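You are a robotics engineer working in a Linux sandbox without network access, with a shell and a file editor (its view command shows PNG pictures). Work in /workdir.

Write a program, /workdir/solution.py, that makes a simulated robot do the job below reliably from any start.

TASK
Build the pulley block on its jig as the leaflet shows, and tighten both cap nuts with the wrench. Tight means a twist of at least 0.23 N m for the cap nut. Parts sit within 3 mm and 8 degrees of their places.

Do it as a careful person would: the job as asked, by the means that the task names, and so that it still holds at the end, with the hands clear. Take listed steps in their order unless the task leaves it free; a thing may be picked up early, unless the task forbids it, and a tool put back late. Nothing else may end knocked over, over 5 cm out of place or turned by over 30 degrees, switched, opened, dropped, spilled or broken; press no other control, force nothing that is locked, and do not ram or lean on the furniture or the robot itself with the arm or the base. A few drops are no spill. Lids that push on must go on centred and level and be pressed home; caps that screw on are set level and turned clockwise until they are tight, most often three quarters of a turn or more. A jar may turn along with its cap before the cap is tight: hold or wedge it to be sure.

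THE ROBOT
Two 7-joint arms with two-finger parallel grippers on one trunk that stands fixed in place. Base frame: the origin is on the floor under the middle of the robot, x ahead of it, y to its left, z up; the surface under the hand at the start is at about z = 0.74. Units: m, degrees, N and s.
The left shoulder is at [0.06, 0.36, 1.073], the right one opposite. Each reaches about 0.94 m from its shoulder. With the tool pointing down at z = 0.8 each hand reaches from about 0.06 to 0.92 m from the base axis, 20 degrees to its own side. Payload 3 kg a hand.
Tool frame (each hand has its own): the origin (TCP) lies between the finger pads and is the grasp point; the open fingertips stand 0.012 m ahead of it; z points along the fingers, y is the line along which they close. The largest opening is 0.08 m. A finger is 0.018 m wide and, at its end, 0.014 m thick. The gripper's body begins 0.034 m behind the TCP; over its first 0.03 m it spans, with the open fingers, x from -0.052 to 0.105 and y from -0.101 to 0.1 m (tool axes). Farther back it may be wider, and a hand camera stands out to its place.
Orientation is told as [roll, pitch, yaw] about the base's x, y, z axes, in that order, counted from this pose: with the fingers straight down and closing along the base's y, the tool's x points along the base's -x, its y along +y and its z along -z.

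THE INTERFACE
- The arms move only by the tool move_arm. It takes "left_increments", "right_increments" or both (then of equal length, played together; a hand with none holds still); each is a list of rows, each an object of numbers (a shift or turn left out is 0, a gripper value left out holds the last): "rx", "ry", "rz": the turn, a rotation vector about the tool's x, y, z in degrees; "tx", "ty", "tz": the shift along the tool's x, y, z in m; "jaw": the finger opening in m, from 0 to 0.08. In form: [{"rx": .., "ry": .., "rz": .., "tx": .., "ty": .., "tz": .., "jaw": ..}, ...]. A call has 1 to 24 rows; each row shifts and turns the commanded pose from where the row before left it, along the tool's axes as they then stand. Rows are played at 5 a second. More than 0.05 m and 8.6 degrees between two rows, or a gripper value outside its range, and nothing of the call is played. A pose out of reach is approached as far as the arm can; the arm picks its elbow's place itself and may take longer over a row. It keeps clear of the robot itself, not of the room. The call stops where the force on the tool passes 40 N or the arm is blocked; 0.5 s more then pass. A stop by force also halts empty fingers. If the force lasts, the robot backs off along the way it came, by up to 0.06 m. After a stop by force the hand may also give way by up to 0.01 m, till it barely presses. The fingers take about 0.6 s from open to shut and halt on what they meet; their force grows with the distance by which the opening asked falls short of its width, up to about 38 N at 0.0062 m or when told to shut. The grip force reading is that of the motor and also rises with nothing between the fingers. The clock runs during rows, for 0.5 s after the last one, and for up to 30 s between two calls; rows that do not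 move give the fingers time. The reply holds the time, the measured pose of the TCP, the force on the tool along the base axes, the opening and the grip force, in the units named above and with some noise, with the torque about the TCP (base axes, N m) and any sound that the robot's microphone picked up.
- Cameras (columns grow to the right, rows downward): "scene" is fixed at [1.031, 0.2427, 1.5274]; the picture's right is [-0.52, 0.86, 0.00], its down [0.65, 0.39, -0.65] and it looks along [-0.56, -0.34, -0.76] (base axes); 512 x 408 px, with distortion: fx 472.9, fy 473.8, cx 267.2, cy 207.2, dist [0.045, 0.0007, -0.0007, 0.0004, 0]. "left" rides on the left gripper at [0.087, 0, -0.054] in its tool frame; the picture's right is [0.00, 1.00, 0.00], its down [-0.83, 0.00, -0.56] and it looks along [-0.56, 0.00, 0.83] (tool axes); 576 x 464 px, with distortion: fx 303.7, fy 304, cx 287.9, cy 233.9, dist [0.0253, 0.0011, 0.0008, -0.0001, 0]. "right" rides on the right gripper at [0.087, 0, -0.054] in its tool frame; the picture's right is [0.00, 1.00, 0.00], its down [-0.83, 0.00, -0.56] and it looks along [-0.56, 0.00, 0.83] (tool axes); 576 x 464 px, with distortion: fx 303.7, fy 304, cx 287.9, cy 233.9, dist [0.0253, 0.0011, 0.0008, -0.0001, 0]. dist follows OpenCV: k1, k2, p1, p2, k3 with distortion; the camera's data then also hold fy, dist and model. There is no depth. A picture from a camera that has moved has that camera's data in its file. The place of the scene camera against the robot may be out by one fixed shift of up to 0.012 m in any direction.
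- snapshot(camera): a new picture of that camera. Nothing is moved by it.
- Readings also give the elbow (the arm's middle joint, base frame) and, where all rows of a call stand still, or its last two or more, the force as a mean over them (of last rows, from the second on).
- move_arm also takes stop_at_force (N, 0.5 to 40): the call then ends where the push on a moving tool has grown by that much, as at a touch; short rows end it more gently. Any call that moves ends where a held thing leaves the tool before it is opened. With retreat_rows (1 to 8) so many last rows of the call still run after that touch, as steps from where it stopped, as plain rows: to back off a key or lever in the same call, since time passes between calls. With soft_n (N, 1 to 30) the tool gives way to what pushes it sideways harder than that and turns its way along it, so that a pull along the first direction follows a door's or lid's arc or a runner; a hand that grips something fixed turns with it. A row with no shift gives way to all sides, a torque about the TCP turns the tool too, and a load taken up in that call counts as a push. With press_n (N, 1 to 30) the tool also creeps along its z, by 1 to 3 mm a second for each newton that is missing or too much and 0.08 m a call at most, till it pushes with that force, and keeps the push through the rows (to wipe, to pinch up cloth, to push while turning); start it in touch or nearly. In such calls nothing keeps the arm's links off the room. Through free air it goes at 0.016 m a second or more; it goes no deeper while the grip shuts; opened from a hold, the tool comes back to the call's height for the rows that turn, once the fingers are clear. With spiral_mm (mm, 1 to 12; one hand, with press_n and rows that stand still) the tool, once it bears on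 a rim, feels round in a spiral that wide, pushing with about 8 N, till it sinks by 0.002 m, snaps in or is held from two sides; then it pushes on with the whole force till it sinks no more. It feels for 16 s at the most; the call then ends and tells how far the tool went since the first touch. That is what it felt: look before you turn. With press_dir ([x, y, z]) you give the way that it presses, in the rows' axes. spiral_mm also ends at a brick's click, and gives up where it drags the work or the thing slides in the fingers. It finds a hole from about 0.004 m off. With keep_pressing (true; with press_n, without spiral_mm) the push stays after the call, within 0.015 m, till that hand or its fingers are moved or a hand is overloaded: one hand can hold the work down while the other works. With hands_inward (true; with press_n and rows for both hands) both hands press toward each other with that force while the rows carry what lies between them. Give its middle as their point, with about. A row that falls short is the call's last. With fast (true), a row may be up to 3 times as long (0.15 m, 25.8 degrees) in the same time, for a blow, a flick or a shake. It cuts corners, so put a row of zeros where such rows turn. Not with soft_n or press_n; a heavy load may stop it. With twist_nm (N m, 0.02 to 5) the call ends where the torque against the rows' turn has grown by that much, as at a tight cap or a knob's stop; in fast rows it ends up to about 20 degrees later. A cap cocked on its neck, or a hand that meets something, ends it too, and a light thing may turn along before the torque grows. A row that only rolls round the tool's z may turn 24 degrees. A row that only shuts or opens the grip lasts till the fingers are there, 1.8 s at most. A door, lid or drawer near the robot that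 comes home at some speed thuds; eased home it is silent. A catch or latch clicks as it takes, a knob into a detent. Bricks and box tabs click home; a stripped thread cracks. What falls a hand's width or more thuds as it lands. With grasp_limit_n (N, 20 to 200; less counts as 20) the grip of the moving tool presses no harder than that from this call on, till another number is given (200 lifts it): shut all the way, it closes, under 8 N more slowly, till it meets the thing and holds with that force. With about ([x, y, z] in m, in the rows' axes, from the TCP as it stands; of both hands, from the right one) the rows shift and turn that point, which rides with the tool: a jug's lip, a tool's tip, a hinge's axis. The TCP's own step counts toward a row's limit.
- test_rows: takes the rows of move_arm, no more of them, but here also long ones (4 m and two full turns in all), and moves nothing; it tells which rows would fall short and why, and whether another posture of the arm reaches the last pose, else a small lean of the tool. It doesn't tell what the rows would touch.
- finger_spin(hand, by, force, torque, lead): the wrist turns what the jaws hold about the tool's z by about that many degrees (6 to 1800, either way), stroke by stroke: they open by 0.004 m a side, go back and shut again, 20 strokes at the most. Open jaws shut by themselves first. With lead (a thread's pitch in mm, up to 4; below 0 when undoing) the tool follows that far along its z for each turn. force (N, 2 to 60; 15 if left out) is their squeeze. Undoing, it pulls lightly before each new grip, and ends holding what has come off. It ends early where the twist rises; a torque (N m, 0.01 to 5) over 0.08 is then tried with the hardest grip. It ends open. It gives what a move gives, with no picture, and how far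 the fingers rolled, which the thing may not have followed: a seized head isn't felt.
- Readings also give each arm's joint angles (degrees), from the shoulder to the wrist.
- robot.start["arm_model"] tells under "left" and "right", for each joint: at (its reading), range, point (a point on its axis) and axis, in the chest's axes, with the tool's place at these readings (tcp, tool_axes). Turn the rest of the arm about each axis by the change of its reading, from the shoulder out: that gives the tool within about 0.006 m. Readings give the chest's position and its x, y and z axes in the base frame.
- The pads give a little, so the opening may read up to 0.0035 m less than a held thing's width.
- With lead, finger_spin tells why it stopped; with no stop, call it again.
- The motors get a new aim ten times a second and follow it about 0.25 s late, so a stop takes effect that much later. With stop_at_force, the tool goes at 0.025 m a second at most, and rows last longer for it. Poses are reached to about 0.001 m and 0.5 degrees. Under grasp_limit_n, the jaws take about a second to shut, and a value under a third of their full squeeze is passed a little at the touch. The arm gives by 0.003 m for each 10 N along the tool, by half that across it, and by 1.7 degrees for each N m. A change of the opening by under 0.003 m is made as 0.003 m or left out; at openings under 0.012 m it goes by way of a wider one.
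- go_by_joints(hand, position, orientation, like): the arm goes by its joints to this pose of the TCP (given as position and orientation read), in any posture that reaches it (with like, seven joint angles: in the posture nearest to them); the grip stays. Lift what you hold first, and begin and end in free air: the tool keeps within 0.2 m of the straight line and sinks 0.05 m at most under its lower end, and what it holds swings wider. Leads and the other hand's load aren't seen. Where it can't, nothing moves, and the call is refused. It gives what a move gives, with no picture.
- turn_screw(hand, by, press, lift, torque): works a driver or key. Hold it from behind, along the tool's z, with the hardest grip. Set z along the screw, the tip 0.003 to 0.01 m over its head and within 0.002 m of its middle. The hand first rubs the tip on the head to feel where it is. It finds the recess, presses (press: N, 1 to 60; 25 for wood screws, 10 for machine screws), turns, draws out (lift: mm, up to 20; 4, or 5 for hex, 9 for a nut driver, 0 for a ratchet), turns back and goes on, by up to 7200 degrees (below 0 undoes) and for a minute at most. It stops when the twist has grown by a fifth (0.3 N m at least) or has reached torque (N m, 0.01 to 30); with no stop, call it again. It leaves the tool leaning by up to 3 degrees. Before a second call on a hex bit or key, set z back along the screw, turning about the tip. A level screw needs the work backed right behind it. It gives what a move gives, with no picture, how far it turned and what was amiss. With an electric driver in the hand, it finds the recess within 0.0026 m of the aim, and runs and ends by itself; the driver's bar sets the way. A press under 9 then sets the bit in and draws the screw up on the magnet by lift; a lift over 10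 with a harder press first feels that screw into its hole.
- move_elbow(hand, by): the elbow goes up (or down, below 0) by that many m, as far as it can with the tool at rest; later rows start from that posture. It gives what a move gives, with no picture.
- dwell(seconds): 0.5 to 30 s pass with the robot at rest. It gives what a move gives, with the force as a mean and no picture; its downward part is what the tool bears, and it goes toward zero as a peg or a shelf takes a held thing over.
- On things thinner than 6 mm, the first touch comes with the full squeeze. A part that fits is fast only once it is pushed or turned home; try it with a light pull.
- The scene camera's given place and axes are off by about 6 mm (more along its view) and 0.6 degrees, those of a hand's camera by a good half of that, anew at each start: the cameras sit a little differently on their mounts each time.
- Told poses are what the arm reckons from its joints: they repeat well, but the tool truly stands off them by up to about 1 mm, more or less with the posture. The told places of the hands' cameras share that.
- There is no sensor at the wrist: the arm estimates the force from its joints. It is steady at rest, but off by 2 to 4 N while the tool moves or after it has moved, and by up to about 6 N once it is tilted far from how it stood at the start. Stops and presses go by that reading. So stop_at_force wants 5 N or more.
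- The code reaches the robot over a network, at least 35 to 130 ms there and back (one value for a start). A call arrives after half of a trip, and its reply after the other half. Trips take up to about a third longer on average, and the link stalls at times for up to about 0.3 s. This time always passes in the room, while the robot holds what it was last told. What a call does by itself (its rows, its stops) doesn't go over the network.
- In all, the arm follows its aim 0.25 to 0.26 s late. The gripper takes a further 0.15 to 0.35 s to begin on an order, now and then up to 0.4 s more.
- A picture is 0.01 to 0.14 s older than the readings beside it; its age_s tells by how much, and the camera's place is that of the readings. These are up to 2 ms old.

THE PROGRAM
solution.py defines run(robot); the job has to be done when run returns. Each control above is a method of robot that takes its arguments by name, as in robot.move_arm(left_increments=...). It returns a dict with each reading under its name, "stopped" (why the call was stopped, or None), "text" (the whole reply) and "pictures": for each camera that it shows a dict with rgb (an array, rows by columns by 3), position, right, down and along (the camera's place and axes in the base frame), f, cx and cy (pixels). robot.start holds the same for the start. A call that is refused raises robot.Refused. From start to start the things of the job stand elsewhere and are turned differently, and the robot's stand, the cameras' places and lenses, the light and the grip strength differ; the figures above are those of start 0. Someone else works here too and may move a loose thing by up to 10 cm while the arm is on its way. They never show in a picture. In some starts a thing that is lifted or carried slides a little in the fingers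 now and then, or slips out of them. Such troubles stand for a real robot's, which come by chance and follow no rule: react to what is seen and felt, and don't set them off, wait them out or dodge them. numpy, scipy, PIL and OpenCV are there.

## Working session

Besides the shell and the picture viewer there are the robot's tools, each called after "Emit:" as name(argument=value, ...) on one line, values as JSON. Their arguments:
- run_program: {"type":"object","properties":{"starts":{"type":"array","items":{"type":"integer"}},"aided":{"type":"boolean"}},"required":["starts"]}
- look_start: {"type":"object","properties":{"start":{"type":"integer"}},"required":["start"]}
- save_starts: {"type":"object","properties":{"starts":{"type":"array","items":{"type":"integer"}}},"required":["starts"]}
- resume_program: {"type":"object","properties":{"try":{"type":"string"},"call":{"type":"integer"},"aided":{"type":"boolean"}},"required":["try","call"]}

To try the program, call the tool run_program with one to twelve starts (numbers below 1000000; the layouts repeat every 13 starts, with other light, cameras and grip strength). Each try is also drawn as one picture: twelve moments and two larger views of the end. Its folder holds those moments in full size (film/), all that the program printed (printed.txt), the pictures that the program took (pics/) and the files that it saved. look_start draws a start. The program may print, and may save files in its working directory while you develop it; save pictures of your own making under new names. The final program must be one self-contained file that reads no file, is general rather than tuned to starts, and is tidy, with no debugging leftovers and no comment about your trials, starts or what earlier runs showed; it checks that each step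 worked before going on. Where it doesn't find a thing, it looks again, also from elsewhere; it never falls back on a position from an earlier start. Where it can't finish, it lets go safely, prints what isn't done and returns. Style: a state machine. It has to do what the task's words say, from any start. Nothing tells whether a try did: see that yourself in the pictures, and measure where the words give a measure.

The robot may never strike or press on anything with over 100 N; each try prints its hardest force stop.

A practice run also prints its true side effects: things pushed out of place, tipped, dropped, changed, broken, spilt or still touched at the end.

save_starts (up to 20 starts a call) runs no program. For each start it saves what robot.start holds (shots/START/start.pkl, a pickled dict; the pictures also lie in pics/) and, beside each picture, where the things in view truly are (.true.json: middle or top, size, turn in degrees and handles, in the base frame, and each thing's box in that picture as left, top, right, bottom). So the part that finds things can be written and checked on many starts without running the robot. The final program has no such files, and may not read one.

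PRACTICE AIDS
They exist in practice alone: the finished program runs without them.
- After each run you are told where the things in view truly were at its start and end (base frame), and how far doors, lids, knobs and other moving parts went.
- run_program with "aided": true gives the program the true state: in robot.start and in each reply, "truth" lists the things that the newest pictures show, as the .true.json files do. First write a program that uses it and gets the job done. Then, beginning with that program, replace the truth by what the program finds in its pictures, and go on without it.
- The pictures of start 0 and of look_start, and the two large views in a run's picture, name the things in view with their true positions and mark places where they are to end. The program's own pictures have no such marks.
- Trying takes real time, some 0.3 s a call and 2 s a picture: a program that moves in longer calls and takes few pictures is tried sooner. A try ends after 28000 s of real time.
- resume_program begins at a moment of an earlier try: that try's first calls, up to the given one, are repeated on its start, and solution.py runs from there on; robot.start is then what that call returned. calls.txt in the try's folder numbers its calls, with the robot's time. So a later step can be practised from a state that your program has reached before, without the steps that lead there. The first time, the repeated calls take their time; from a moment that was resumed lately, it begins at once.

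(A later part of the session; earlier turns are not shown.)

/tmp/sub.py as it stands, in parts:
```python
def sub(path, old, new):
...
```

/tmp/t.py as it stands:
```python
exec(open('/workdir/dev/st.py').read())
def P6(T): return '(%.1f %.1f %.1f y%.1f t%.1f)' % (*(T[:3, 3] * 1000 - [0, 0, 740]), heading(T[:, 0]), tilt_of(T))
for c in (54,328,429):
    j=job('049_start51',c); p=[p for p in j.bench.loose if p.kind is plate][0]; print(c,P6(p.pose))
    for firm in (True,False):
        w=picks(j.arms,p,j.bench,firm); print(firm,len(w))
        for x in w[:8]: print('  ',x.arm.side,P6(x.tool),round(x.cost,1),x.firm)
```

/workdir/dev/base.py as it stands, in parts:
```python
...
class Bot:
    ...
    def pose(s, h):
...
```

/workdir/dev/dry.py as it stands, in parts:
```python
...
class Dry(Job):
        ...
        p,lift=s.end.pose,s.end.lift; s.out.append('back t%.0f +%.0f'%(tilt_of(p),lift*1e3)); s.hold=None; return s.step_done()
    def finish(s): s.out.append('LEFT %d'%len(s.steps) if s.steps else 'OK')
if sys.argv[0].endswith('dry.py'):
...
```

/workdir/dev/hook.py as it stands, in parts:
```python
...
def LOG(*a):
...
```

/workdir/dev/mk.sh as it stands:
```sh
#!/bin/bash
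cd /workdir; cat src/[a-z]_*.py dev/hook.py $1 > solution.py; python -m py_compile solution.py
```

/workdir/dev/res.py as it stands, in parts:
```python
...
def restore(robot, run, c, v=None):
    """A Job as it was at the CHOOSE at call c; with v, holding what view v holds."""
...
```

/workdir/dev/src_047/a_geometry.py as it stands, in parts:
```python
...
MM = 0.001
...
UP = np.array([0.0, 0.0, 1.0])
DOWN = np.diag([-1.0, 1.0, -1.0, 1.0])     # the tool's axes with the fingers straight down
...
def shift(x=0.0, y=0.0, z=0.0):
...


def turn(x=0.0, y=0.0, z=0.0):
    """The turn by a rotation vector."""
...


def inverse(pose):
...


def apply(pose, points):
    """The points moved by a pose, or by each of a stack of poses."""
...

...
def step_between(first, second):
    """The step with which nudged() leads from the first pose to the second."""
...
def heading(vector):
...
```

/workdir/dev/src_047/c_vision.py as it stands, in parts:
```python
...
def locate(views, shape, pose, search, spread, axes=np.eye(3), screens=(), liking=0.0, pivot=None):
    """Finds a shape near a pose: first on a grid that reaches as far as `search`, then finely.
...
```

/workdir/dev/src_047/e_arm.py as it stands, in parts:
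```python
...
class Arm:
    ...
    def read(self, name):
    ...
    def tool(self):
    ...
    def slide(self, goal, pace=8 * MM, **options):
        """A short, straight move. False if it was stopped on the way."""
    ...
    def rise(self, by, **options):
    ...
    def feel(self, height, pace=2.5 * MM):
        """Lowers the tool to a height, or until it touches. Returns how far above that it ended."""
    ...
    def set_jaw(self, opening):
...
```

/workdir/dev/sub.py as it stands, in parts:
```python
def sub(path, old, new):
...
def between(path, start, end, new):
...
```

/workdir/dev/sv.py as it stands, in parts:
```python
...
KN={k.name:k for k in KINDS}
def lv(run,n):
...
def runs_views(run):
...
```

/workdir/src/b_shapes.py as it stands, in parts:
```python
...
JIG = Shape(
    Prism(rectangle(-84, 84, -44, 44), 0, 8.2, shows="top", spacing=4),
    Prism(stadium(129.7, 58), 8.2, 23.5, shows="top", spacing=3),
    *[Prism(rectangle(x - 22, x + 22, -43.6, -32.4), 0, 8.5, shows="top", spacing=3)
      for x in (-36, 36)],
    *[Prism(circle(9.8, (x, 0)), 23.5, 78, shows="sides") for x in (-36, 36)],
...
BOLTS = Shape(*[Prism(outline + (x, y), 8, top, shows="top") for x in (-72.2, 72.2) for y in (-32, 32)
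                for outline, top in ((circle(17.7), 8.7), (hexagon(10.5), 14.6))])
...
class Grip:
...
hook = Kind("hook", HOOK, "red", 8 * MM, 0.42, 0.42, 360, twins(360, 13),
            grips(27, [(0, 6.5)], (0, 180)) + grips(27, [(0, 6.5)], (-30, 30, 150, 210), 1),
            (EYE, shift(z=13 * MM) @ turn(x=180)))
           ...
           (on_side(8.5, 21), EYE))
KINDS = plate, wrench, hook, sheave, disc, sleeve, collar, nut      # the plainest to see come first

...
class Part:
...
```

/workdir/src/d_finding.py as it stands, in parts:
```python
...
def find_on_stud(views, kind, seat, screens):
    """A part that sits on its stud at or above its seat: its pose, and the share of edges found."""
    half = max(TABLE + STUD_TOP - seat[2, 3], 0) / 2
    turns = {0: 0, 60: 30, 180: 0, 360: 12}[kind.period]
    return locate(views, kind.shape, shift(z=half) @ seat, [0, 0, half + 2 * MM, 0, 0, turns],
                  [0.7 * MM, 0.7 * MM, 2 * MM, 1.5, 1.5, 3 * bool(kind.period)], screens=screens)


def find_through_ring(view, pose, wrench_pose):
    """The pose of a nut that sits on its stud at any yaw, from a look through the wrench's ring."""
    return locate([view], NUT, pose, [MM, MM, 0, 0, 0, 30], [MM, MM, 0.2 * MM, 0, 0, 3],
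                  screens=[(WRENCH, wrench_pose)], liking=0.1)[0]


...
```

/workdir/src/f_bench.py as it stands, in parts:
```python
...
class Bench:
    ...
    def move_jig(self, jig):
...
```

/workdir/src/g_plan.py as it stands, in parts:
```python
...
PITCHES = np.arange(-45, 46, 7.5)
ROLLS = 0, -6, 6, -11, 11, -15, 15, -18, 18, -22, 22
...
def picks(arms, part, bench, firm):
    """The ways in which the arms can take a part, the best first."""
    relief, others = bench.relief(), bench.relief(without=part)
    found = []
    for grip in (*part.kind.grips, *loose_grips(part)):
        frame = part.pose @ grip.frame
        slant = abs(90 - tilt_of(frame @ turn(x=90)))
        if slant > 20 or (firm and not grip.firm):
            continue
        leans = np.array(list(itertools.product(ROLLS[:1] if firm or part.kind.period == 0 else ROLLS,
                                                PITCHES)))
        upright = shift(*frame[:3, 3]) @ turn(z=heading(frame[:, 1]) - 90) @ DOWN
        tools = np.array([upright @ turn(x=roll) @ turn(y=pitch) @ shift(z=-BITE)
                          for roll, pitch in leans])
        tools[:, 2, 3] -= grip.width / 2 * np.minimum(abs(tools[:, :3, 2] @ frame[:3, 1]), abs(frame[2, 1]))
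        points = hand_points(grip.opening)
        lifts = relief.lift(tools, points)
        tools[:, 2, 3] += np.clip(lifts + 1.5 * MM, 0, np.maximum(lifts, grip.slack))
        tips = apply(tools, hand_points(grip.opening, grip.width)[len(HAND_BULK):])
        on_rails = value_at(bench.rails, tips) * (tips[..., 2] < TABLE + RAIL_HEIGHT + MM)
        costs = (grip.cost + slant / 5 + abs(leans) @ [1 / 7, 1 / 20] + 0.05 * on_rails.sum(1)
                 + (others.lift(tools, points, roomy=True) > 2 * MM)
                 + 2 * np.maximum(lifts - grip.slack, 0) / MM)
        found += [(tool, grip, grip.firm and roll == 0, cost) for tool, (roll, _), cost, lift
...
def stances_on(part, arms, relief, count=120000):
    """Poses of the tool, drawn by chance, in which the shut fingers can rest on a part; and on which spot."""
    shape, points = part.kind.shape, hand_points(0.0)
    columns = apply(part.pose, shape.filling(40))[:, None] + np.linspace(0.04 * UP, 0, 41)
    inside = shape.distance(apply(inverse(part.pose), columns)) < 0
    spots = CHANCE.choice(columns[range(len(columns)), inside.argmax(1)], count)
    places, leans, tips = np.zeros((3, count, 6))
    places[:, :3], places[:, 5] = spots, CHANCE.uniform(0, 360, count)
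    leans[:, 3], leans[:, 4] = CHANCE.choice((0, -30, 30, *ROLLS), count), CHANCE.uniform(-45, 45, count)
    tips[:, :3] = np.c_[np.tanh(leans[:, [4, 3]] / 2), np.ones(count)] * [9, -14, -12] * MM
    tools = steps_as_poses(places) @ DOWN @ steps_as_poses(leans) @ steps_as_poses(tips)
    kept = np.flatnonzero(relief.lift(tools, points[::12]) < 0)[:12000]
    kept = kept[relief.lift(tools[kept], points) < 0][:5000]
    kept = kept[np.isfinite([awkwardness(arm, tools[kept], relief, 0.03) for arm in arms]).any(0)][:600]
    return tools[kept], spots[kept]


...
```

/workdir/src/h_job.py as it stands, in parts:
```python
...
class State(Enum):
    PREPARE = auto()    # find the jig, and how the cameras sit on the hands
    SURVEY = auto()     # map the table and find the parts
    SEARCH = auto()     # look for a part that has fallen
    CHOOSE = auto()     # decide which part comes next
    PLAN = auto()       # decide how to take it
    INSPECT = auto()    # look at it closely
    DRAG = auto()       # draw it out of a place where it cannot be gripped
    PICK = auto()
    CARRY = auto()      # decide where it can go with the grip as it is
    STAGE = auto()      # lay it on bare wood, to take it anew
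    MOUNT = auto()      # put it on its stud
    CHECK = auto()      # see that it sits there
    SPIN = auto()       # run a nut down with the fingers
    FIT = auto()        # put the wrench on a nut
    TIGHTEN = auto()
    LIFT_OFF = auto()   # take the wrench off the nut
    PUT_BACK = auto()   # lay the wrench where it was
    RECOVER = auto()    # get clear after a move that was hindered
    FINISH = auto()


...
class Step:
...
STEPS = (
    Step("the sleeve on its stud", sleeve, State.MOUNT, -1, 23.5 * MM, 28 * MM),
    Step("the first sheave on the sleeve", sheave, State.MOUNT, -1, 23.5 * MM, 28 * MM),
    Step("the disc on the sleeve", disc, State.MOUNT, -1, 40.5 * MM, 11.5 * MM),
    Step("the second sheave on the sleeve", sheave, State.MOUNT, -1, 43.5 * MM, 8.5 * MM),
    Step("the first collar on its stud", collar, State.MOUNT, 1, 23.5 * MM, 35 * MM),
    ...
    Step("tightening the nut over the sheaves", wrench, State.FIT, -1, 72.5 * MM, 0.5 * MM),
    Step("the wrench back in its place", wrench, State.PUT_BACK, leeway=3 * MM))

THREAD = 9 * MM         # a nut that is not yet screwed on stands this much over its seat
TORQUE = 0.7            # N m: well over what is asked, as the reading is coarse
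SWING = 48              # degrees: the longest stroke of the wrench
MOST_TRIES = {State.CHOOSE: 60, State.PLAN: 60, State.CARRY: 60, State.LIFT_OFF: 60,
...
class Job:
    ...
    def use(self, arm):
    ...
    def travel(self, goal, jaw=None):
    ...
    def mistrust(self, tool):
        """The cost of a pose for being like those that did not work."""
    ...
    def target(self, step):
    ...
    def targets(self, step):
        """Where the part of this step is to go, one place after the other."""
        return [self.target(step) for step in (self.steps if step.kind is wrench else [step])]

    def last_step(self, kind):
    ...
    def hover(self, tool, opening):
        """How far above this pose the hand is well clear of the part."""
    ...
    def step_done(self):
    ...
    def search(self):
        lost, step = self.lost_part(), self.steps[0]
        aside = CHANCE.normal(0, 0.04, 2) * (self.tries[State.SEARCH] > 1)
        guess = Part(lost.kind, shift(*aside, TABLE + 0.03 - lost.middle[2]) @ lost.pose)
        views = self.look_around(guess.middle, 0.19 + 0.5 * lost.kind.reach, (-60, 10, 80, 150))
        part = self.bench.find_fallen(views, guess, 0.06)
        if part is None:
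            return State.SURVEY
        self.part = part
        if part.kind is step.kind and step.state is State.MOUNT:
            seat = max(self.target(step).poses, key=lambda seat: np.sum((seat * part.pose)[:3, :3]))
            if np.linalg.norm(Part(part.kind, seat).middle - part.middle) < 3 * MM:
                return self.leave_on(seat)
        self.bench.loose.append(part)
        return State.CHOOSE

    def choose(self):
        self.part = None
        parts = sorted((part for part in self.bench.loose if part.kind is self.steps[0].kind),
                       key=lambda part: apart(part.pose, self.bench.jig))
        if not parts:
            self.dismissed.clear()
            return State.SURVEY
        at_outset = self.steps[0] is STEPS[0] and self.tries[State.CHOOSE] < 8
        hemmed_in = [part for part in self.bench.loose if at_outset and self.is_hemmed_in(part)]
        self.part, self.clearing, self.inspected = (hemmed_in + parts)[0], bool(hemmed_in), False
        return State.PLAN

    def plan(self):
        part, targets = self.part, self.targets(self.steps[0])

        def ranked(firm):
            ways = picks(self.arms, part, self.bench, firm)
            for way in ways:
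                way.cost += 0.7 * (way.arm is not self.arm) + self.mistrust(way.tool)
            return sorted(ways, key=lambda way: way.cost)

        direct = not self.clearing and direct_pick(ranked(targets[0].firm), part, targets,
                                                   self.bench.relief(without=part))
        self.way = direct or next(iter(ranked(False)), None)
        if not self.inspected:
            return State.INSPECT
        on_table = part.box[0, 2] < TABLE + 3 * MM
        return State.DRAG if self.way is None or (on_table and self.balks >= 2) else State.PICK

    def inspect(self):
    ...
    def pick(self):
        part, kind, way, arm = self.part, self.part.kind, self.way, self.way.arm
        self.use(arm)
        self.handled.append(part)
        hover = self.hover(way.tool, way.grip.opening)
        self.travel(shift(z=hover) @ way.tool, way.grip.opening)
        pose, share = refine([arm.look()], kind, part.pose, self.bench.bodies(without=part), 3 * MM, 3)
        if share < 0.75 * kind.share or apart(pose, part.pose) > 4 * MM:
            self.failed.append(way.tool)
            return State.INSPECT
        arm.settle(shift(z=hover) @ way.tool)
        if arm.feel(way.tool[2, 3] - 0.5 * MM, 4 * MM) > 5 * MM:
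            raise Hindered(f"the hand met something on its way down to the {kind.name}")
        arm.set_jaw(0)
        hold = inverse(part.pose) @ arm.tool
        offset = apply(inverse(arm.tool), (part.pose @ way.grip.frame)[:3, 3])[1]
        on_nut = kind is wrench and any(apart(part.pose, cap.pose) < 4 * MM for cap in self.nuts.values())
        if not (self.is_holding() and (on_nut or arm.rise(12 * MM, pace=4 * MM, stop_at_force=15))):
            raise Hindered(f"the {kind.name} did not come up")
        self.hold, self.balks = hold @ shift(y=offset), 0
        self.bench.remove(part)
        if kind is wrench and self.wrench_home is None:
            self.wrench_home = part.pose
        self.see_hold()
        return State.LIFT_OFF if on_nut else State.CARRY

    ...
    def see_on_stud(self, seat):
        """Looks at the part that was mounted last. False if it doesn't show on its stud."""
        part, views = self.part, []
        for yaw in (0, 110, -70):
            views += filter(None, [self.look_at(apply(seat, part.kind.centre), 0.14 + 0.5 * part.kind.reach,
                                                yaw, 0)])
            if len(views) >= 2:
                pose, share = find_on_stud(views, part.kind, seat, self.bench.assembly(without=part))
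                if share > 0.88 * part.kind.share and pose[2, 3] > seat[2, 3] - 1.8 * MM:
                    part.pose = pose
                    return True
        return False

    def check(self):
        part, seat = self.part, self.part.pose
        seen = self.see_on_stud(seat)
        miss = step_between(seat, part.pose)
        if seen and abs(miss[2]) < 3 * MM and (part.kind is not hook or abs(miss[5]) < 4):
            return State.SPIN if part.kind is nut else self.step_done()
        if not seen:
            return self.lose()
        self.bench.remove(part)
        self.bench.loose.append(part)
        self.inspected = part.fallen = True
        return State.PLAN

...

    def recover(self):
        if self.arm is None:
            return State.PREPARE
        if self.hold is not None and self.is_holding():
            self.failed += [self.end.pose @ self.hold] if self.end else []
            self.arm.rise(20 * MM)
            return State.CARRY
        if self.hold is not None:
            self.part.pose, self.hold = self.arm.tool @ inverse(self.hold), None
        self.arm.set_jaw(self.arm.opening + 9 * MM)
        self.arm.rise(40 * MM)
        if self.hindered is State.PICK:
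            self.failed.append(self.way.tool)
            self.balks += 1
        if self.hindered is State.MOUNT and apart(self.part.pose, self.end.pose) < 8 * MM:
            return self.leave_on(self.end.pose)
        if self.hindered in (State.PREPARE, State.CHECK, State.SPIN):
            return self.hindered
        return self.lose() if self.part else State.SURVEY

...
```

View /workdir/runs/049_start44/film.png

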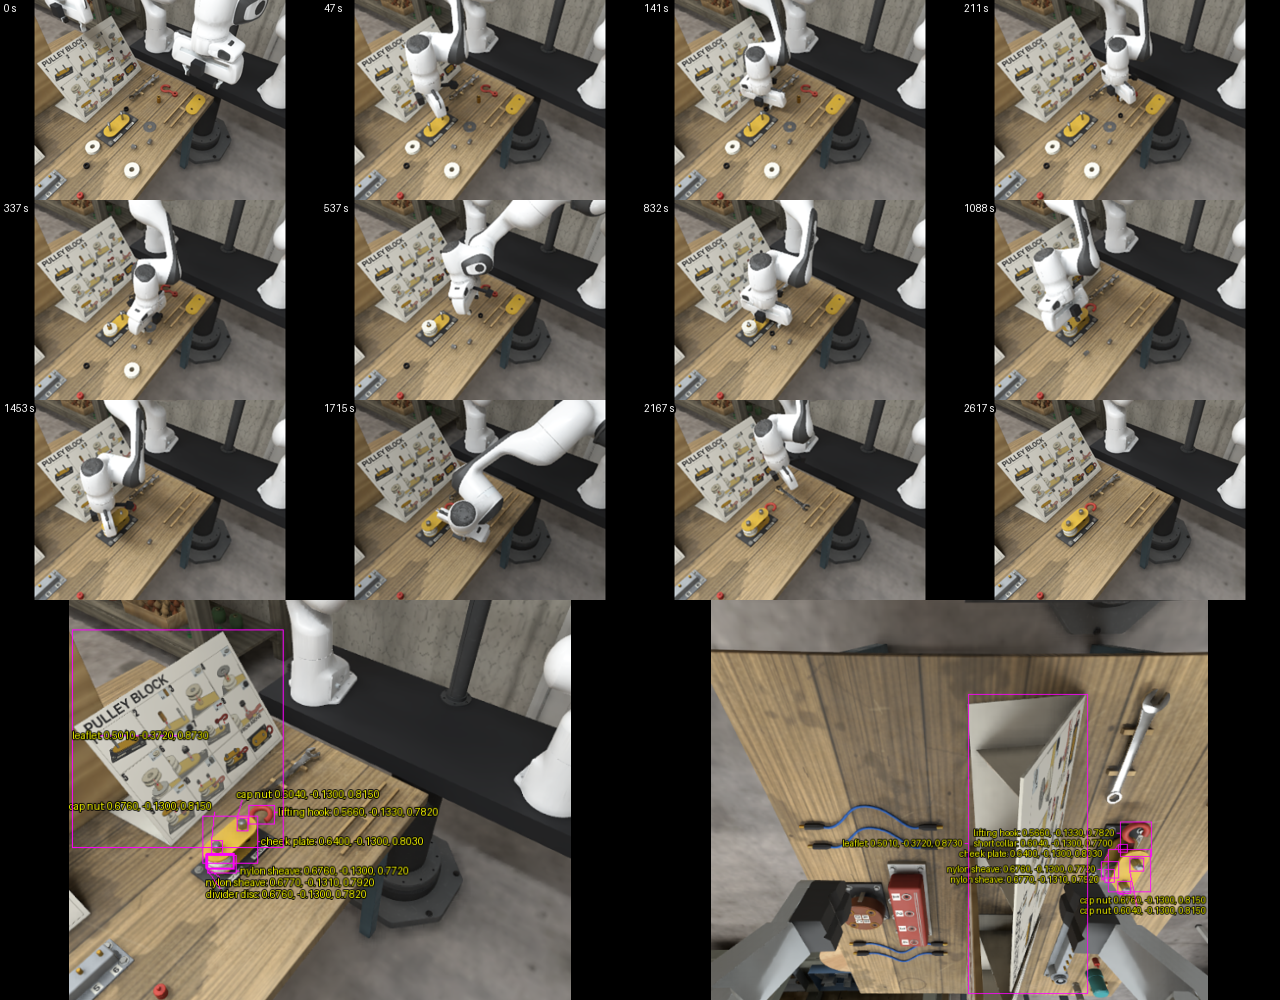

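```bash
cd /workdir && cp -r src dev/src_049 && cat > /tmp/e.py <<'E'
exec(open('/workdir/dev/sub.py').read())
sub('g','''    found = []
    for grip in (*part.kind.grips''','''    found, is_round = [], part.kind.period == 0
    for grip in (*part.kind.grips''')
sub('g','''        leans = np.array(list(itertools.product(ROLLS[:1] if firm or part.kind.period == 0 else ROLLS,
                                                PITCHES)))
        upright = shift(*frame[:3, 3]) @ turn(z=heading(frame[:, 1]) - 90) @ DOWN
''','''        leans = np.array(list(itertools.product(ROLLS[:1] if firm or is_round else ROLLS, PITCHES)))
        dip = is_round * abs(frame[2, 1]) * grip.width / 2      # met on one side only, it would tip up
        upright = shift(*(frame[:3, 3] - dip * UP)) @ turn(z=heading(frame[:, 1]) - 90) @ DOWN
''')
sub('g','''        tools[:, 2, 3] -= grip.width / 2 * np.minimum(abs(tools[:, :3, 2] @ frame[:3, 1]), abs(frame[2, 1]))
''','')
sub('g','''"""Poses of the tool, drawn by chance, in which the shut fingers can rest on a part; and on which spot."""''',
 '''"""Poses of the tool, drawn by chance, in which the shut fingers rest on a part; and on which spot."""''')
sub('d','''    turns = {0: 0, 60: 30, 180: 0, 360: 12}[kind.period]
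    return locate(views, kind.shape, shift(z=half) @ seat, [0, 0, half + 2 * MM, 0, 0, turns],
                  [0.7 * MM, 0.7 * MM, 2 * MM, 1.5, 1.5, 3 * bool(kind.period)], screens=screens)
''','''    midway, turns = shift(z=half) @ seat, {0: 0, 60: 30, 180: 0, 360: 50}[kind.period]
    return locate(views, kind.shape, midway, [0, 0, half + 2 * MM, 0, 0, turns],
                  [0.7 * MM, 0.7 * MM, 2 * MM, 1.5, 1.5, 3 * bool(kind.period)], screens=screens,
                  pivot=apply(midway, kind.centre * UP))
''')
sub('b','''KINDS = plate, wrench''','''hook_by_bow = replace(hook, grips=tuple(
    Grip(shift(60.3 * MM, -2.1 * MM, 6.5 * MM) @ turn(z=yaw), 53.6 * MM, 0, True) for yaw in (0, 180)))
KINDS = plate, wrench''')
sub('h','''    RECOVER = auto() ''','''    ALIGN = auto()      # swing the hook back if something has turned it
    RECOVER = auto() ''')
sub('h','''    Step("the wrench back in its place", wrench, State.PUT_BACK, leeway=3 * MM))
''','''    Step("the wrench back in its place", wrench, State.PUT_BACK, leeway=3 * MM),
    Step("the hook in line with the block", hook_by_bow, State.ALIGN, 1, 35.5 * MM))
''')
sub('h','''SWING = 48 ''','''ASKEW = 4               # degrees: so far the hook may be out of line
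SWING = 48 ''')
sub('h','''        return [self.target(step) for step in (self.steps if step.kind is wrench else [step])]
''','''        return [self.target(later) for later in self.steps
                if later is step or later.kind is step.kind is wrench]

    def nearest_seat(self, part):
        return max(self.target(self.steps[0]).poses, key=lambda seat: np.sum((seat * part.pose)[:3, :3]))
''')
sub('h','''            seat = max(self.target(step).poses, key=lambda seat: np.sum((seat * part.pose)[:3, :3]))
''','''            seat = self.nearest_seat(part)
''')
sub('h','''        self.part = None
        parts = sorted(''','''        self.part = None
        if self.steps[0].state is State.ALIGN:
            return State.ALIGN
        parts = sorted(''')
sub('h','''        self.way = direct or next(iter(ranked(False)), None)
''','''        self.way = direct if direct and self.mistrust(direct.tool) < 6 else next(iter(ranked(False)), None)
''')
sub('h','''        return State.DRAG if self.way is None or (on_table and self.balks >= 2) else State.PICK
''','''        return State.DRAG if self.way is None or self.balks >= (2 if on_table else 5) else State.PICK
''')
sub('h','''arm.feel(way.tool[2, 3] - 0.5 * MM, 4 * MM) > 5 * MM''','''arm.feel(way.tool[2, 3] - 0.5 * MM) > 6.5 * MM''')
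sub('h','''abs(miss[5]) < 4):''','''abs(miss[5]) < ASKEW):''')
sub('h','''    def recover(self):
''','''    def align(self):
        part = self.part = next(part for part in self.bench.mounted if part.kind is hook)
        if not self.see_on_stud(self.nearest_seat(part)):
            return State.ALIGN
        miss = step_between(part.pose, self.nearest_seat(part))[5]
        if abs(miss) < ASKEW:
            return self.step_done()
        way = min(picks(self.arms, Part(hook_by_bow, part.pose), self.bench, True),
                  key=lambda way: way.cost + self.mistrust(way.tool))
        arm, swing = way.arm, part.pose @ turn(z=np.clip(miss, -20, 20)) @ inverse(part.pose)
        self.failed.append(way.tool)
        self.use(arm)
        self.travel(shift(z=self.hover(way.tool, way.grip.opening)) @ way.tool, way.grip.opening)
        if arm.feel(way.tool[2, 3]) < 5 * MM:
            arm.set_jaw(way.grip.width + MM)
            arm.slide(swing @ way.tool, stop_at_force=12)
            arm.set_jaw(way.grip.opening)
        arm.rise(25 * MM)
        return State.ALIGN

    def recover(self):
''')
sub('h','''(State.PREPARE, State.CHECK, State.SPIN):''','''(State.PREPARE, State.CHECK, State.SPIN, State.ALIGN):''')
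E
python3 /tmp/e.py && sed -i 's/    def finish(s)/    def align(s): p=[p for p in s.bench.mounted if p.kind is hook][0]; s.out.append("align "+" ".join("%.1f"%min([w.cost for w in picks(s.arms,Part(hook_by_bow,p.pose),s.bench,True)],default=99) for a in (0,20,-40) if not setattr(p,"pose",p.pose@turn(z=a)))); return s.step_done()\n    def finish(s)/' dev/dry.py && python3 /tmp/t.py | head -24; (python3 dev/dry.py 12 5 0 1 2 4 > /tmp/d1.txt 2>&1 &  python3 dev/dry.py 6 7 8 9 10 11 16 > /tmp/d2.txt 2>&1; wait); cat /tmp/d1.txt /tmp/d2.txt
```

```text
54 (288.5 219.7 5.0 y-2.8 t9.1)
True 2
   left (291.5 219.9 16.5 y177.1 t142.5) 4.6 True
   left (290.9 219.9 16.4 y177.1 t150.0) 4.8 True
False 7
   left (291.5 219.9 16.5 y177.1 t142.5) 4.6 True
   left (290.9 219.9 16.4 y177.1 t150.0) 4.8 True
   left (313.5 218.8 16.5 y177.1 t142.5) 5.6 False
   left (312.9 218.8 16.4 y177.1 t150.0) 5.6 False
   left (312.3 218.8 16.0 y-2.9 t157.5) 5.8 False
   left (312.3 218.8 16.0 y177.1 t157.5) 5.8 False
   left (313.9 218.8 16.3 y177.1 t135.0) 6.6 False
328 (292.8 207.6 7.7 y167.9 t11.4)
True 4
   left (295.2 207.4 16.4 y-12.7 t150.0) 6.3 True
   left (295.2 207.4 16.4 y167.3 t150.0) 6.3 True
   left (294.6 207.6 16.0 y-12.7 t157.5) 6.5 True
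   left (294.6 207.6 16.0 y167.3 t157.5) 6.5 True
False 69
   right (314.2 203.4 15.8 y-12.7 t180.0) 4.2 False
   right (314.2 203.4 15.8 y167.3 t180.0) 4.2 False
   right (315.0 203.7 19.5 y-13.5 t170.4) 4.7 False
   right (315.0 203.7 19.5 y166.5 t170.4) 4.7 False
   right (314.9 203.2 15.7 y-12.7 t172.5) 4.8 False
12 eeve l0 c0.0 | eave l0 c1.7 | disc l8 c2.3 | eave l0 c0.1 | llar l0 c2.2 | hook l8 c2.4 | llar l22 c5.4 | late l30 c6.4 |  nut l0 c0.6 |  nut l45 c5.8 | ench l10 c3.1x72 LAY(803,210,y-105,t0) ench l0 c2.6x72 fit c0.2 y-179 s48 fit c0.0 y46 s48 back t11 +1 align 1.0 1.0 1.0 OK 19s
5 llar l0 c1.4 LAY(479,-140,y-120,t0) eeve l0 c0.0 | eave r0 c2.1 | disc r0 c0.6 | eave l0 c0.7 | llar l0 c1.5 | hook l0 c2.0 | llar r8 c2.6 | late r0 c3.3 |  nut r45 c5.9 |  nut r30 c5.8 | ench r8 c3.4x72 fit c0.4 y150 s48 fit c0.4 y32 s48 back t6 +0 align 1.0 1.0 1.0 OK 24s
0 eeve l0 c0.4 | eave r0 c3.7 | disc r0 c1.0 | eave r0 c0.3 | llar r0 c3.2 | hook r0 c1.4 | llar r0 c1.1 | late r0 c0.9 |  nut r45 c6.5 |  nut r45 c6.0 | ench l8 c1.8x112 LAY(470,-75,y-165,t0) ench r0 c3.9x72 fit c0.0 y-175 s48 fit c0.0 y35 s48 back t21 +2 align 1.0 1.0 1.0 OK 15s
1 eeve r30 c4.3 | eave r0 c2.4 | disc r0 c2.1 | eave r0 c0.2 | llar r22 c4.7 | hook r0 c2.0 | llar r0 c1.6 | late r0 c0.8 |  nut l30 c7.4 |  nut l45 c6.1 | ench r8 c4.2x72 fit c0.4 y-172 s48 fit c0.4 y28 s48 back t5 +0 align 1.0 1.0 1.0 OK 12s
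2 eeve l22 c2.5 | eave l0 c1.5 | disc l0 c0.2 | eave r22 c6.4 | llar l0 c3.2 | hook r0 c2.6 | llar l0 c1.1 | late r0 c1.3 |  nut r30 c6.1 |  nut r45 c5.6 | ench l0 c1.4x72 fit c0.0 y-149 s48 fit c0.0 y57 s48 back t0 +0 align 1.0 1.0 1.0 OK 19s
4 eeve r0 c0.7 | eave r0 c1.8 | disc r0 c0.3 | eave r0 c0.2 | llar r0 c1.7 | hook r0 c1.4 | llar r0 c0.3 | late r0 c0.5 |  nut l22 c5.8 LAY(609,25,y-59,t90)  nut l38 c5.5 |  nut l15 c2.4 LAY(622,9,y-165,t90)  nut r45 c6.2 | ench r11 c2.3x112 LAY(629,63,y-14,t0) ench r0 c2.1x72 fit c0.0 y-171 s48 fit c0.0 y176 s48 back t14 +0 align 1.0 1.0 1.0 OK 29s
6 eeve l0 c0.0 | eave l0 c1.8 | disc l15 c3.3 | eave l0 c0.3 | llar l0 c3.1 | hook r0 c2.3 | llar l0 c1.3 | late r0 c2.7 |  nut l10 c4.6 LAY(532,187,y44,t90)  nut l38 c5.6 |  nut l0 c2.6 LAY(550,134,y120,t90)  nut l45 c5.6 | ench l21 c3.3x92 LAY(626,159,y0,t0) ench l0 c2.6x72 fit c0.0 y-154 s48 fit c0.0 y15 s48 back t14 +0 align 1.0 1.0 1.0 OK 30s
7 llar l8 c3.3 LAY(720,40,y45,t0) eeve r30 c7.1 | eave r0 c1.4 | disc r8 c1.3 | eave l0 c1.0 | llar l0 c1.8 | hook l0 c1.1 | llar l0 c0.0 | late r0 c1.2 |  nut r45 c8.6 |  nut r0 c0.3 | ench r11 c2.7x112 LAY(499,32,y29,t0) ench r0 c2.1x72 fit c0.0 y-174 s48 fit c0.0 y40 s48 back t15 +0 align 1.0 1.0 1.0 OK 29s
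8  nut l16 c4.4 LAY(610,54,y120,t90) eeve r0 c0.7 | eave r0 c1.5 | disc l0 c1.0 | eave r22 c6.4 | llar r0 c2.4 | hook r0 c1.8 | llar r8 c2.1 | late r0 c0.9 |  nut l45 c6.2 |  nut l0 c2.1 LAY(729,5,y-59,t90)  nut l30 c5.5 | ench l18 c4.3x72 LAY(526,39,y0,t0) ench r0 c2.8x72 fit c0.0 y-165 s48 fit c0.0 y39 s48 back t22 +1 align 1.0 1.0 1.0 OK 34s
9 eeve r0 c0.7 | eave r0 c1.7 | disc r8 c1.8 | eave r8 c1.1 | llar l0 c2.9 | hook l0 c1.3 | llar l8 c2.2 | late l0 c0.9 |  nut l38 c5.7 |  nut l30 c7.1 | ench l0 c3.7x72 fit c0.0 y-135 s48 fit c3.0 y72 s30 LAY(625,66,y-135,t0) ench r0 c3.8x72 fit c0.0 y102 s48 back t10 +0 align 1.0 1.0 1.0 OK 21s
10 eeve l0 c0.1 | eave l0 c1.5 | disc l15 c2.2 | eave l0 c0.1 | llar l0 c3.1 | hook l0 c1.5 | llar l8 c2.4 | late l8 c1.5 |  nut l38 c5.3 LAY(477,70,y14,t90)  nut l45 c5.5 |  nut l8 c1.8 LAY(467,67,y-45,t90)  nut l45 c5.6 | ench l15 c6.5x60 fit c0.8 y-157 s48 fit c0.9 y60 s48 back t6 +0 align 1.0 1.0 1.0 OK 30s
11 eeve r0 c0.7 | eave r0 c1.6 | disc r0 c0.6 | eave r0 c0.0 | llar r0 c2.2 | hook r0 c1.5 | llar r8 c2.0 | late r0 c0.4 |  nut r45 c6.0 |  nut r45 c5.9 | ench r8 c4.1x72 fit c0.4 y-167 s48 fit c0.4 y156 s48 back t5 +0 align 1.0 1.0 1.0 OK 20s
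16 ench l0 c3.0x72 fit c0.0 y-164 s48 fit c0.0 y58 s48 back t6 +0 align 1.0 1.0 1.0 OK 1s
```

```bash
cd /workdir && for d in runs/*_start12 runs/*_start38 runs/*_start51 runs/*_start5 runs/*_start31 runs/*_start57 runs/*_start44; do [ -f $d/log.txt ] && echo $d && grep -A2 "INSPECT cheek" $d/log.txt | head -3 | tail -2 | cut -c1-150; done
```

```text
runs/013_start12
runs/021_start12
      ! 328 move_elbow {'hand': 'left', 'by': 0.12627528880389427} left hand out of reach, approached as far as the arm can: row 1
   seen v100 [('(288.4 220.2 6.8 y177.3 t12.8)', 'true[1, 0, 0] y177.0 t13')]
runs/024_start12
   seen v81 [('(288.4 220.0 7.2 y177.4 t13.5)', 'true[1, 1, 0] y177.0 t13')]
   plan ('left', '(290.9 220.3 16.4 y-2.8 t150.0)', np.float64(7.3), np.True_) 
runs/034_start38
   seen v95 [('(288.4 220.0 7.1 y177.2 t13.3)', 'true[1, 1, 0] y177.0 t13')]
   plan ('left', '(290.9 220.3 16.4 y177.0 t150.0)', np.float64(7.4), np.True_) 
runs/042_start51
   seen v82 [('(288.5 219.8 7.2 y177.4 t13.5)', '')]
   plan ('left', '(291.0 220.2 16.4 y177.3 t150.0)', np.float64(7.3), np.True_) 
runs/049_start51
   seen v19 [('(288.8 219.4 5.3 y-2.6 t9.6)', 'true[0, 1, 2] y177.0 t13')]
   plan None clearing
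runs/013_start5
runs/021_start5
runs/023_start5
   seen v133 [('(330.6 73.1 6.2 y1.0 t12.1)', 'true[0, 0, 0] y-179.0 t13')]
   plan ('right', '(330.6 73.5 13.5 y-178.9 t180.0)', np.float64(2.6), np.True_) 
runs/031_start31
   seen v88 [('(330.3 73.1 6.5 y0.9 t12.8)', 'true[1, -1, 0] y-179.0 t13')]
   plan ('right', '(330.3 73.5 13.5 y-179.0 t180.0)', np.float64(3.9), np.True_) 
runs/042_start57
   seen v115 [('(331.4 72.4 6.5 y1.0 t12.7)', '')]
   plan ('right', '(331.4 72.9 13.5 y-178.9 t180.0)', np.float64(3.6), np.True_) 
runs/038_start44
   seen v88 [('(331.4 72.5 6.3 y1.1 t12.1)', '')]
   plan ('right', '(331.4 72.9 13.5 y-178.9 t180.0)', np.float64(3.7), np.True_) 
runs/049_start44
   seen v118 [('(331.5 72.4 6.6 y1.0 t12.6)', 'true[-1, 0, -1] y-179.0 t13')]
   plan ('right', '(331.5 72.9 12.7 y-178.9 t180.0)', np.float64(4.1), np.True_) 
```

```bash
cd /workdir && cat > /tmp/t2.py <<'E'
exec(open('/workdir/dev/sv.py').read())
# the hook on its stud, with the wide search, on the check views of earlier runs
for d in sorted(glob.glob('/workdir/runs/04[1239]_start*')):
    run=d.split('/')[-1]; L=runs_views(run)
    ns=[n for n,t,p,h in L if t=='check' and p=='hook'][:2]; ms=[n for n,t,p,h in L if t=='check' and p=='cheek plate'][-2:]
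    out=[]
    for nn in (ns,ms):
        if len(nn)<2: continue
        V=[lv(run,n) for n in nn]; w=V[-1].d; hp=[p for n,p in w['mounted'] if n=='hook'][0]
        seat=max(w['jig']@shift(.036,0,.0355)@hook.twins,key=lambda s:np.sum((s*hp)[:3,:3]))
        scr=[(JIG,w['jig']),(BOLTS,w['jig'])]+[(KN[n].shape,p) for n,p in w['mounted'] if n!='hook']
        for off in (0,30,-40):
            t=time.time(); pose,sh=find_on_stud(V,hook,seat@turn(z=off),scr); m=step_between(seat,pose)
            out.append('z%.1f y%.1f s%.2f'%(m[2]*1e3,m[5],sh))
        out.append('%.1fs|'%(time.time()-t))
    print(run,*out,flush=True)
E
python3 /tmp/t2.py
```

```text
041_start46 z0.4 y-1.1 s0.63 z0.6 y10.6 s0.39 z0.8 y-42.0 s0.36 0.2s| z-1.6 y-1.4 s0.52 z-2.6 y-1.4 s0.49 z17.9 y-34.8 s0.14 0.1s|
041_start47 z0.9 y-0.2 s0.67 z0.9 y-0.2 s0.67 z1.2 y-39.2 s0.40 0.2s| z-2.0 y0.0 s0.48 z18.5 y2.8 s0.16 z18.6 y-57.7 s0.14 0.1s|
041_start48 z0.5 y0.4 s0.69 z0.5 y0.4 s0.69 z1.0 y-44.0 s0.39 0.2s| z-2.8 y1.0 s0.55 z-2.8 y1.1 s0.54 z17.4 y-63.2 s0.15 0.1s|
041_start49 z0.6 y-0.1 s0.69 z0.9 y11.9 s0.43 z0.9 y-39.9 s0.39 0.2s| z-1.6 y-0.2 s0.56 z-1.6 y-0.2 s0.56 z17.8 y-57.6 s0.15 0.2s|
041_start50 z0.4 y-0.7 s0.71 z0.7 y29.4 s0.38 z0.9 y-40.3 s0.36 0.1s| z-0.8 y-1.7 s0.57 z10.0 y3.4 s0.16 z17.8 y-31.0 s0.14 0.2s|
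042_start51 z-0.1 y1.8 s0.68 z-0.0 y1.8 s0.68 z0.1 y-38.3 s0.38 0.2s| z-3.6 y2.2 s0.54 z-3.5 y2.2 s0.54 z18.4 y-64.1 s0.14 0.1s|
042_start52 z0.6 y0.0 s0.67 z0.6 y0.0 s0.67 z1.0 y-44.2 s0.39 0.2s| z-1.6 y0.3 s0.49 z-1.4 y0.4 s0.49 z18.5 y-34.3 s0.15 0.1s|
042_start57 z0.3 y-0.1 s0.72 z0.3 y-0.1 s0.72 z0.6 y-45.9 s0.40 0.2s| z-1.3 y0.1 s0.62 z-1.4 y0.1 s0.62 z17.5 y-46.5 s0.15 0.1s|
042_start66 z0.4 y-0.1 s0.68 z0.5 y-0.1 s0.68 z0.7 y-44.1 s0.39 0.2s| z-1.9 y-0.6 s0.55 z-2.0 y-0.6 s0.55 z17.8 y-34.1 s0.16 0.1s|
042_start68 z-0.0 y0.2 s0.69 z-0.0 y0.2 s0.69 z0.1 y-41.0 s0.37 0.2s| z-2.1 y0.5 s0.55 z-2.1 y0.5 s0.55 z18.3 y-29.6 s0.19 0.1s|
043_start58 z0.3 y0.3 s0.69 z0.3 y0.3 s0.69 z0.6 y-39.1 s0.42 0.2s| z-2.2 y-2.3 s0.55 z-2.3 y-2.3 s0.55 z33.8 y-46.4 s0.10 0.1s|
043_start67 z0.1 y-0.2 s0.71 z0.1 y-0.2 s0.71 z0.4 y-39.7 s0.43 0.2s| z-2.3 y-0.3 s0.54 z-2.3 y-0.3 s0.54 z17.6 y-33.4 s0.15 0.1s|
043_start69 z0.3 y0.1 s0.72 z0.9 y28.6 s0.40 z0.7 y-43.6 s0.38 0.2s| z-1.1 y0.4 s0.62 z-1.2 y0.4 s0.61 z14.1 y-33.7 s0.14 0.2s|
043_start72 z0.3 y-0.7 s0.67 z0.5 y11.1 s0.41 z0.5 y-40.8 s0.37 0.2s| z-1.5 y-0.8 s0.54 z-2.3 y-0.9 s0.52 z19.2 y-57.9 s0.15 0.2s|
043_start75 z0.7 y-0.2 s0.69 z1.0 y11.7 s0.43 z1.0 y-40.5 s0.38 0.3s| z-3.0 y-0.1 s0.50 z-2.2 y11.8 s0.16 z17.9 y-48.3 s0.15 0.1s|
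049_start40 z0.9 y-0.8 s0.69 z0.9 y-0.8 s0.69 z1.3 y-45.3 s0.39 0.2s| z-2.4 y0.2 s0.53 z-2.4 y0.2 s0.53 z18.3 y-45.0 s0.15 0.1s|
049_start41 z0.4 y-0.5 s0.67 z0.4 y-0.5 s0.68 z0.6 y-39.6 s0.42 0.2s| z-2.7 y-1.0 s0.53 z-2.7 y-1.0 s0.53 z17.4 y-34.8 s0.14 0.1s|
049_start44 z0.2 y0.3 s0.67 z0.2 y0.3 s0.67 z0.4 y-39.6 s0.38 0.2s| z-1.1 y7.7 s0.59 z-1.1 y7.7 s0.59 z19.5 y-34.9 s0.16 0.1s|
049_start51 z0.2 y-1.0 s0.64 z0.4 y11.2 s0.41 z0.6 y-41.5 s0.38 0.2s|
```

```bash
cd /workdir && cat > /tmp/e.py <<'E'
exec(open('/workdir/dev/sub.py').read())
between('d','''    midway, turns = shift(z=half)''','''

def find_through_ring''','''    midway, turns = shift(z=half) @ seat, {0: 0, 60: 30, 180: 0, 360: 10}[kind.period]
    return max((locate(views, kind.shape, midway @ turn(z=yaw), [0, 0, half + 2 * MM, 0, 0, turns],
                       [0.7 * MM, 0.7 * MM, 2 * MM, 1.5, 1.5, 3 * bool(kind.period)], screens=screens,
                       pivot=apply(midway, kind.centre * UP))
                for yaw in (range(-90, 91, 15) if kind is hook else [0])), key=lambda entry: entry[1])
''')
sub('h','''                if share > 0.88 * part.kind.share and pose[2, 3] > seat[2, 3] - 1.8 * MM:
''','''                is_the_one_below = part.kind is not hook and pose[2, 3] < seat[2, 3] - 1.8 * MM
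                if share > 0.88 * part.kind.share and not is_the_one_below:
''')
E
python3 /tmp/e.py && python3 /tmp/t2.py; cat > dev/x5.py <<'E'
def run(robot):
    j = restore(robot, '049_start44', 901)
    j.bench.loose = [Part(wrench, j.wrench_home)]; j.arm = j.arms[1]; j.bench.move_jig(j.arm.jig)
    real = j.nearest_seat
    for off in (0, 35, 0, -25, 0):
        LOG('=== aim', off)
        j.nearest_seat = lambda part: real(part) @ turn(z=off)
        j.steps = list(STEPS[-1:]); j.state = State.CHOOSE; j.run()
E
bash dev/mk.sh "dev/res.py dev/x5.py"
```

```text
041_start46 z0.4 y-1.1 s0.63 z0.4 y-1.1 s0.63 z0.4 y-1.1 s0.63 1.4s| z-1.6 y-1.4 s0.52 z-1.6 y-1.4 s0.52 z-2.6 y-1.4 s0.49 1.4s|
041_start47 z0.9 y-0.2 s0.67 z0.9 y-0.2 s0.67 z0.8 y-0.2 s0.67 1.4s| z-2.0 y0.0 s0.48 z-2.0 y0.0 s0.48 z-1.9 y0.1 s0.49 1.4s|
041_start48 z0.6 y0.4 s0.69 z0.6 y0.4 s0.69 z0.5 y0.4 s0.68 1.4s| z-2.8 y1.0 s0.55 z-2.8 y1.0 s0.55 z-2.8 y1.1 s0.55 1.4s|
041_start49 z0.6 y-0.1 s0.69 z0.6 y-0.1 s0.69 z0.6 y-0.1 s0.69 1.3s| z-1.6 y-0.2 s0.56 z-1.6 y-0.2 s0.56 z-1.6 y-0.1 s0.56 1.4s|
041_start50 z0.4 y-0.7 s0.71 z0.4 y-0.7 s0.71 z0.4 y-0.7 s0.71 1.3s| z-0.8 y-1.7 s0.57 z-0.8 y-1.7 s0.57 z-0.8 y-1.6 s0.57 1.3s|
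042_start51 z-0.1 y1.8 s0.68 z-0.1 y1.8 s0.68 z-0.0 y1.8 s0.68 1.4s| z-3.5 y2.3 s0.55 z-3.5 y2.3 s0.55 z-3.5 y2.2 s0.53 1.4s|
042_start52 z0.6 y0.0 s0.67 z0.6 y0.0 s0.67 z0.6 y0.0 s0.67 1.5s| z-1.6 y0.3 s0.49 z-1.6 y0.3 s0.49 z-1.5 y0.3 s0.50 1.4s|
042_start57 z0.3 y-0.1 s0.72 z0.3 y-0.1 s0.72 z0.2 y-0.1 s0.72 1.4s| z-1.3 y0.1 s0.62 z-1.3 y0.1 s0.62 z-1.3 y0.1 s0.62 1.4s|
042_start66 z0.4 y-0.1 s0.68 z0.4 y-0.1 s0.68 z0.4 y-0.1 s0.68 1.4s| z-1.9 y-0.6 s0.55 z-1.9 y-0.6 s0.55 z-1.9 y-0.6 s0.55 1.4s|
042_start68 z-0.0 y0.2 s0.69 z-0.0 y0.2 s0.69 z0.0 y0.2 s0.69 1.5s| z-2.1 y0.5 s0.55 z-2.1 y0.5 s0.55 z-1.5 y0.6 s0.59 1.4s|
043_start58 z0.3 y0.3 s0.69 z0.3 y0.3 s0.69 z0.3 y0.3 s0.69 1.4s| z-2.2 y-2.3 s0.55 z-2.2 y-2.3 s0.55 z-2.3 y-2.3 s0.55 1.3s|
043_start67 z0.2 y-0.2 s0.71 z0.2 y-0.2 s0.71 z0.1 y-0.2 s0.71 1.4s| z-2.3 y-0.3 s0.54 z-2.3 y-0.3 s0.54 z-2.2 y-0.3 s0.54 1.5s|
043_start69 z0.3 y0.1 s0.72 z0.3 y0.1 s0.72 z0.3 y0.1 s0.72 1.4s| z-1.1 y0.4 s0.62 z-1.1 y0.4 s0.62 z-1.1 y0.5 s0.62 1.4s|
043_start72 z0.4 y-0.7 s0.67 z0.4 y-0.7 s0.67 z0.3 y-0.7 s0.67 1.4s| z-1.5 y-0.8 s0.54 z-1.5 y-0.8 s0.54 z-2.3 y-0.9 s0.52 1.4s|
043_start75 z0.7 y-0.2 s0.69 z0.7 y-0.2 s0.69 z0.7 y-0.2 s0.68 1.5s| z-3.0 y-0.1 s0.50 z-3.0 y-0.1 s0.50 z-2.6 y-0.2 s0.49 1.4s|
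049_start40 z0.9 y-0.8 s0.69 z0.9 y-0.8 s0.69 z0.9 y-0.8 s0.69 1.5s| z-2.4 y0.2 s0.53 z-2.4 y0.2 s0.53 z-2.5 y0.2 s0.53 1.4s|
049_start41 z0.4 y-0.5 s0.67 z0.4 y-0.5 s0.67 z0.4 y-0.5 s0.67 1.5s| z-2.7 y-1.0 s0.53 z-2.7 y-1.0 s0.53 z-2.7 y-1.1 s0.53 1.4s|
049_start44 z0.2 y0.3 s0.67 z0.2 y0.3 s0.67 z0.2 y0.3 s0.67 1.4s| z-1.0 y7.7 s0.59 z-1.0 y7.7 s0.59 z-0.8 y7.8 s0.61 1.4s|
049_start51 z0.2 y-1.0 s0.64 z0.2 y-1.0 s0.64 z0.3 y-1.0 s0.64 1.4s|
```

Emit:
resume_program(try="049_start44", call=941, aided=true)

```text
start 44: the program ran to its end; ended at 3021 s after 162 calls; force stops 0; side effects: none; picture: runs/050_start44/film.png
truly, at the start (base frame, m): long axle sleeve middle [0.416, -0.078, 0.758], turned 81.0 degrees; nylon sheave middle [0.768, -0.139, 0.748], turned -72.0 degrees; short collar middle [0.835, -0.1, 0.746], turned 176.0 degrees; nylon sheave middle [0.75, 0.05, 0.748], turned -40.0 degrees; short collar middle [0.542, -0.169, 0.746], turned -31.0 degrees; divider disc middle [0.554, -0.023, 0.741], turned -162.0 degrees; cheek plate middle [0.331, 0.073, 0.748], turned -179.0 degrees; lifting hook middle [0.328, -0.08, 0.747], turned -93.0 degrees; cap nut middle [0.67, -0.009, 0.748], turned 112.0 degrees; cap nut middle [0.618, 0.027, 0.748], turned 14.0 degrees; leaflet middle [0.501, -0.372, 0.873], turned -175.0 degrees; ignition lead boot middle [0.565, -0.563, 0.747], turned 180.0 degrees; ignition lead boot middle [0.625, -0.563, 0.747], turned 180.0 degrees; wrench middle [0.385, -0.19, 0.755], turned -180.0 degrees
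truly, at the end (base frame, m): nylon sheave middle [0.676, -0.13, 0.772], turned 107.0 degrees; nylon sheave middle [0.677, -0.131, 0.792], turned 113.0 degrees; short collar middle [0.604, -0.13, 0.77], turned 3.0 degrees; divider disc middle [0.676, -0.13, 0.782], turned 57.0 degrees; cheek plate middle [0.64, -0.13, 0.803], turned -1.0 degrees; lifting hook middle [0.566, -0.132, 0.782], turned -173.0 degrees; cap nut middle [0.676, -0.13, 0.815], turned 124.0 degrees; cap nut middle [0.604, -0.13, 0.815], turned 1.0 degrees; leaflet middle [0.501, -0.372, 0.873], turned -175.0 degrees
Not done: the hook in line with the block
Not done: the hook in line with the block
Not done: the hook in line with the block
Not done: the hook in line with the block
Not done: the hook in line with the block
```

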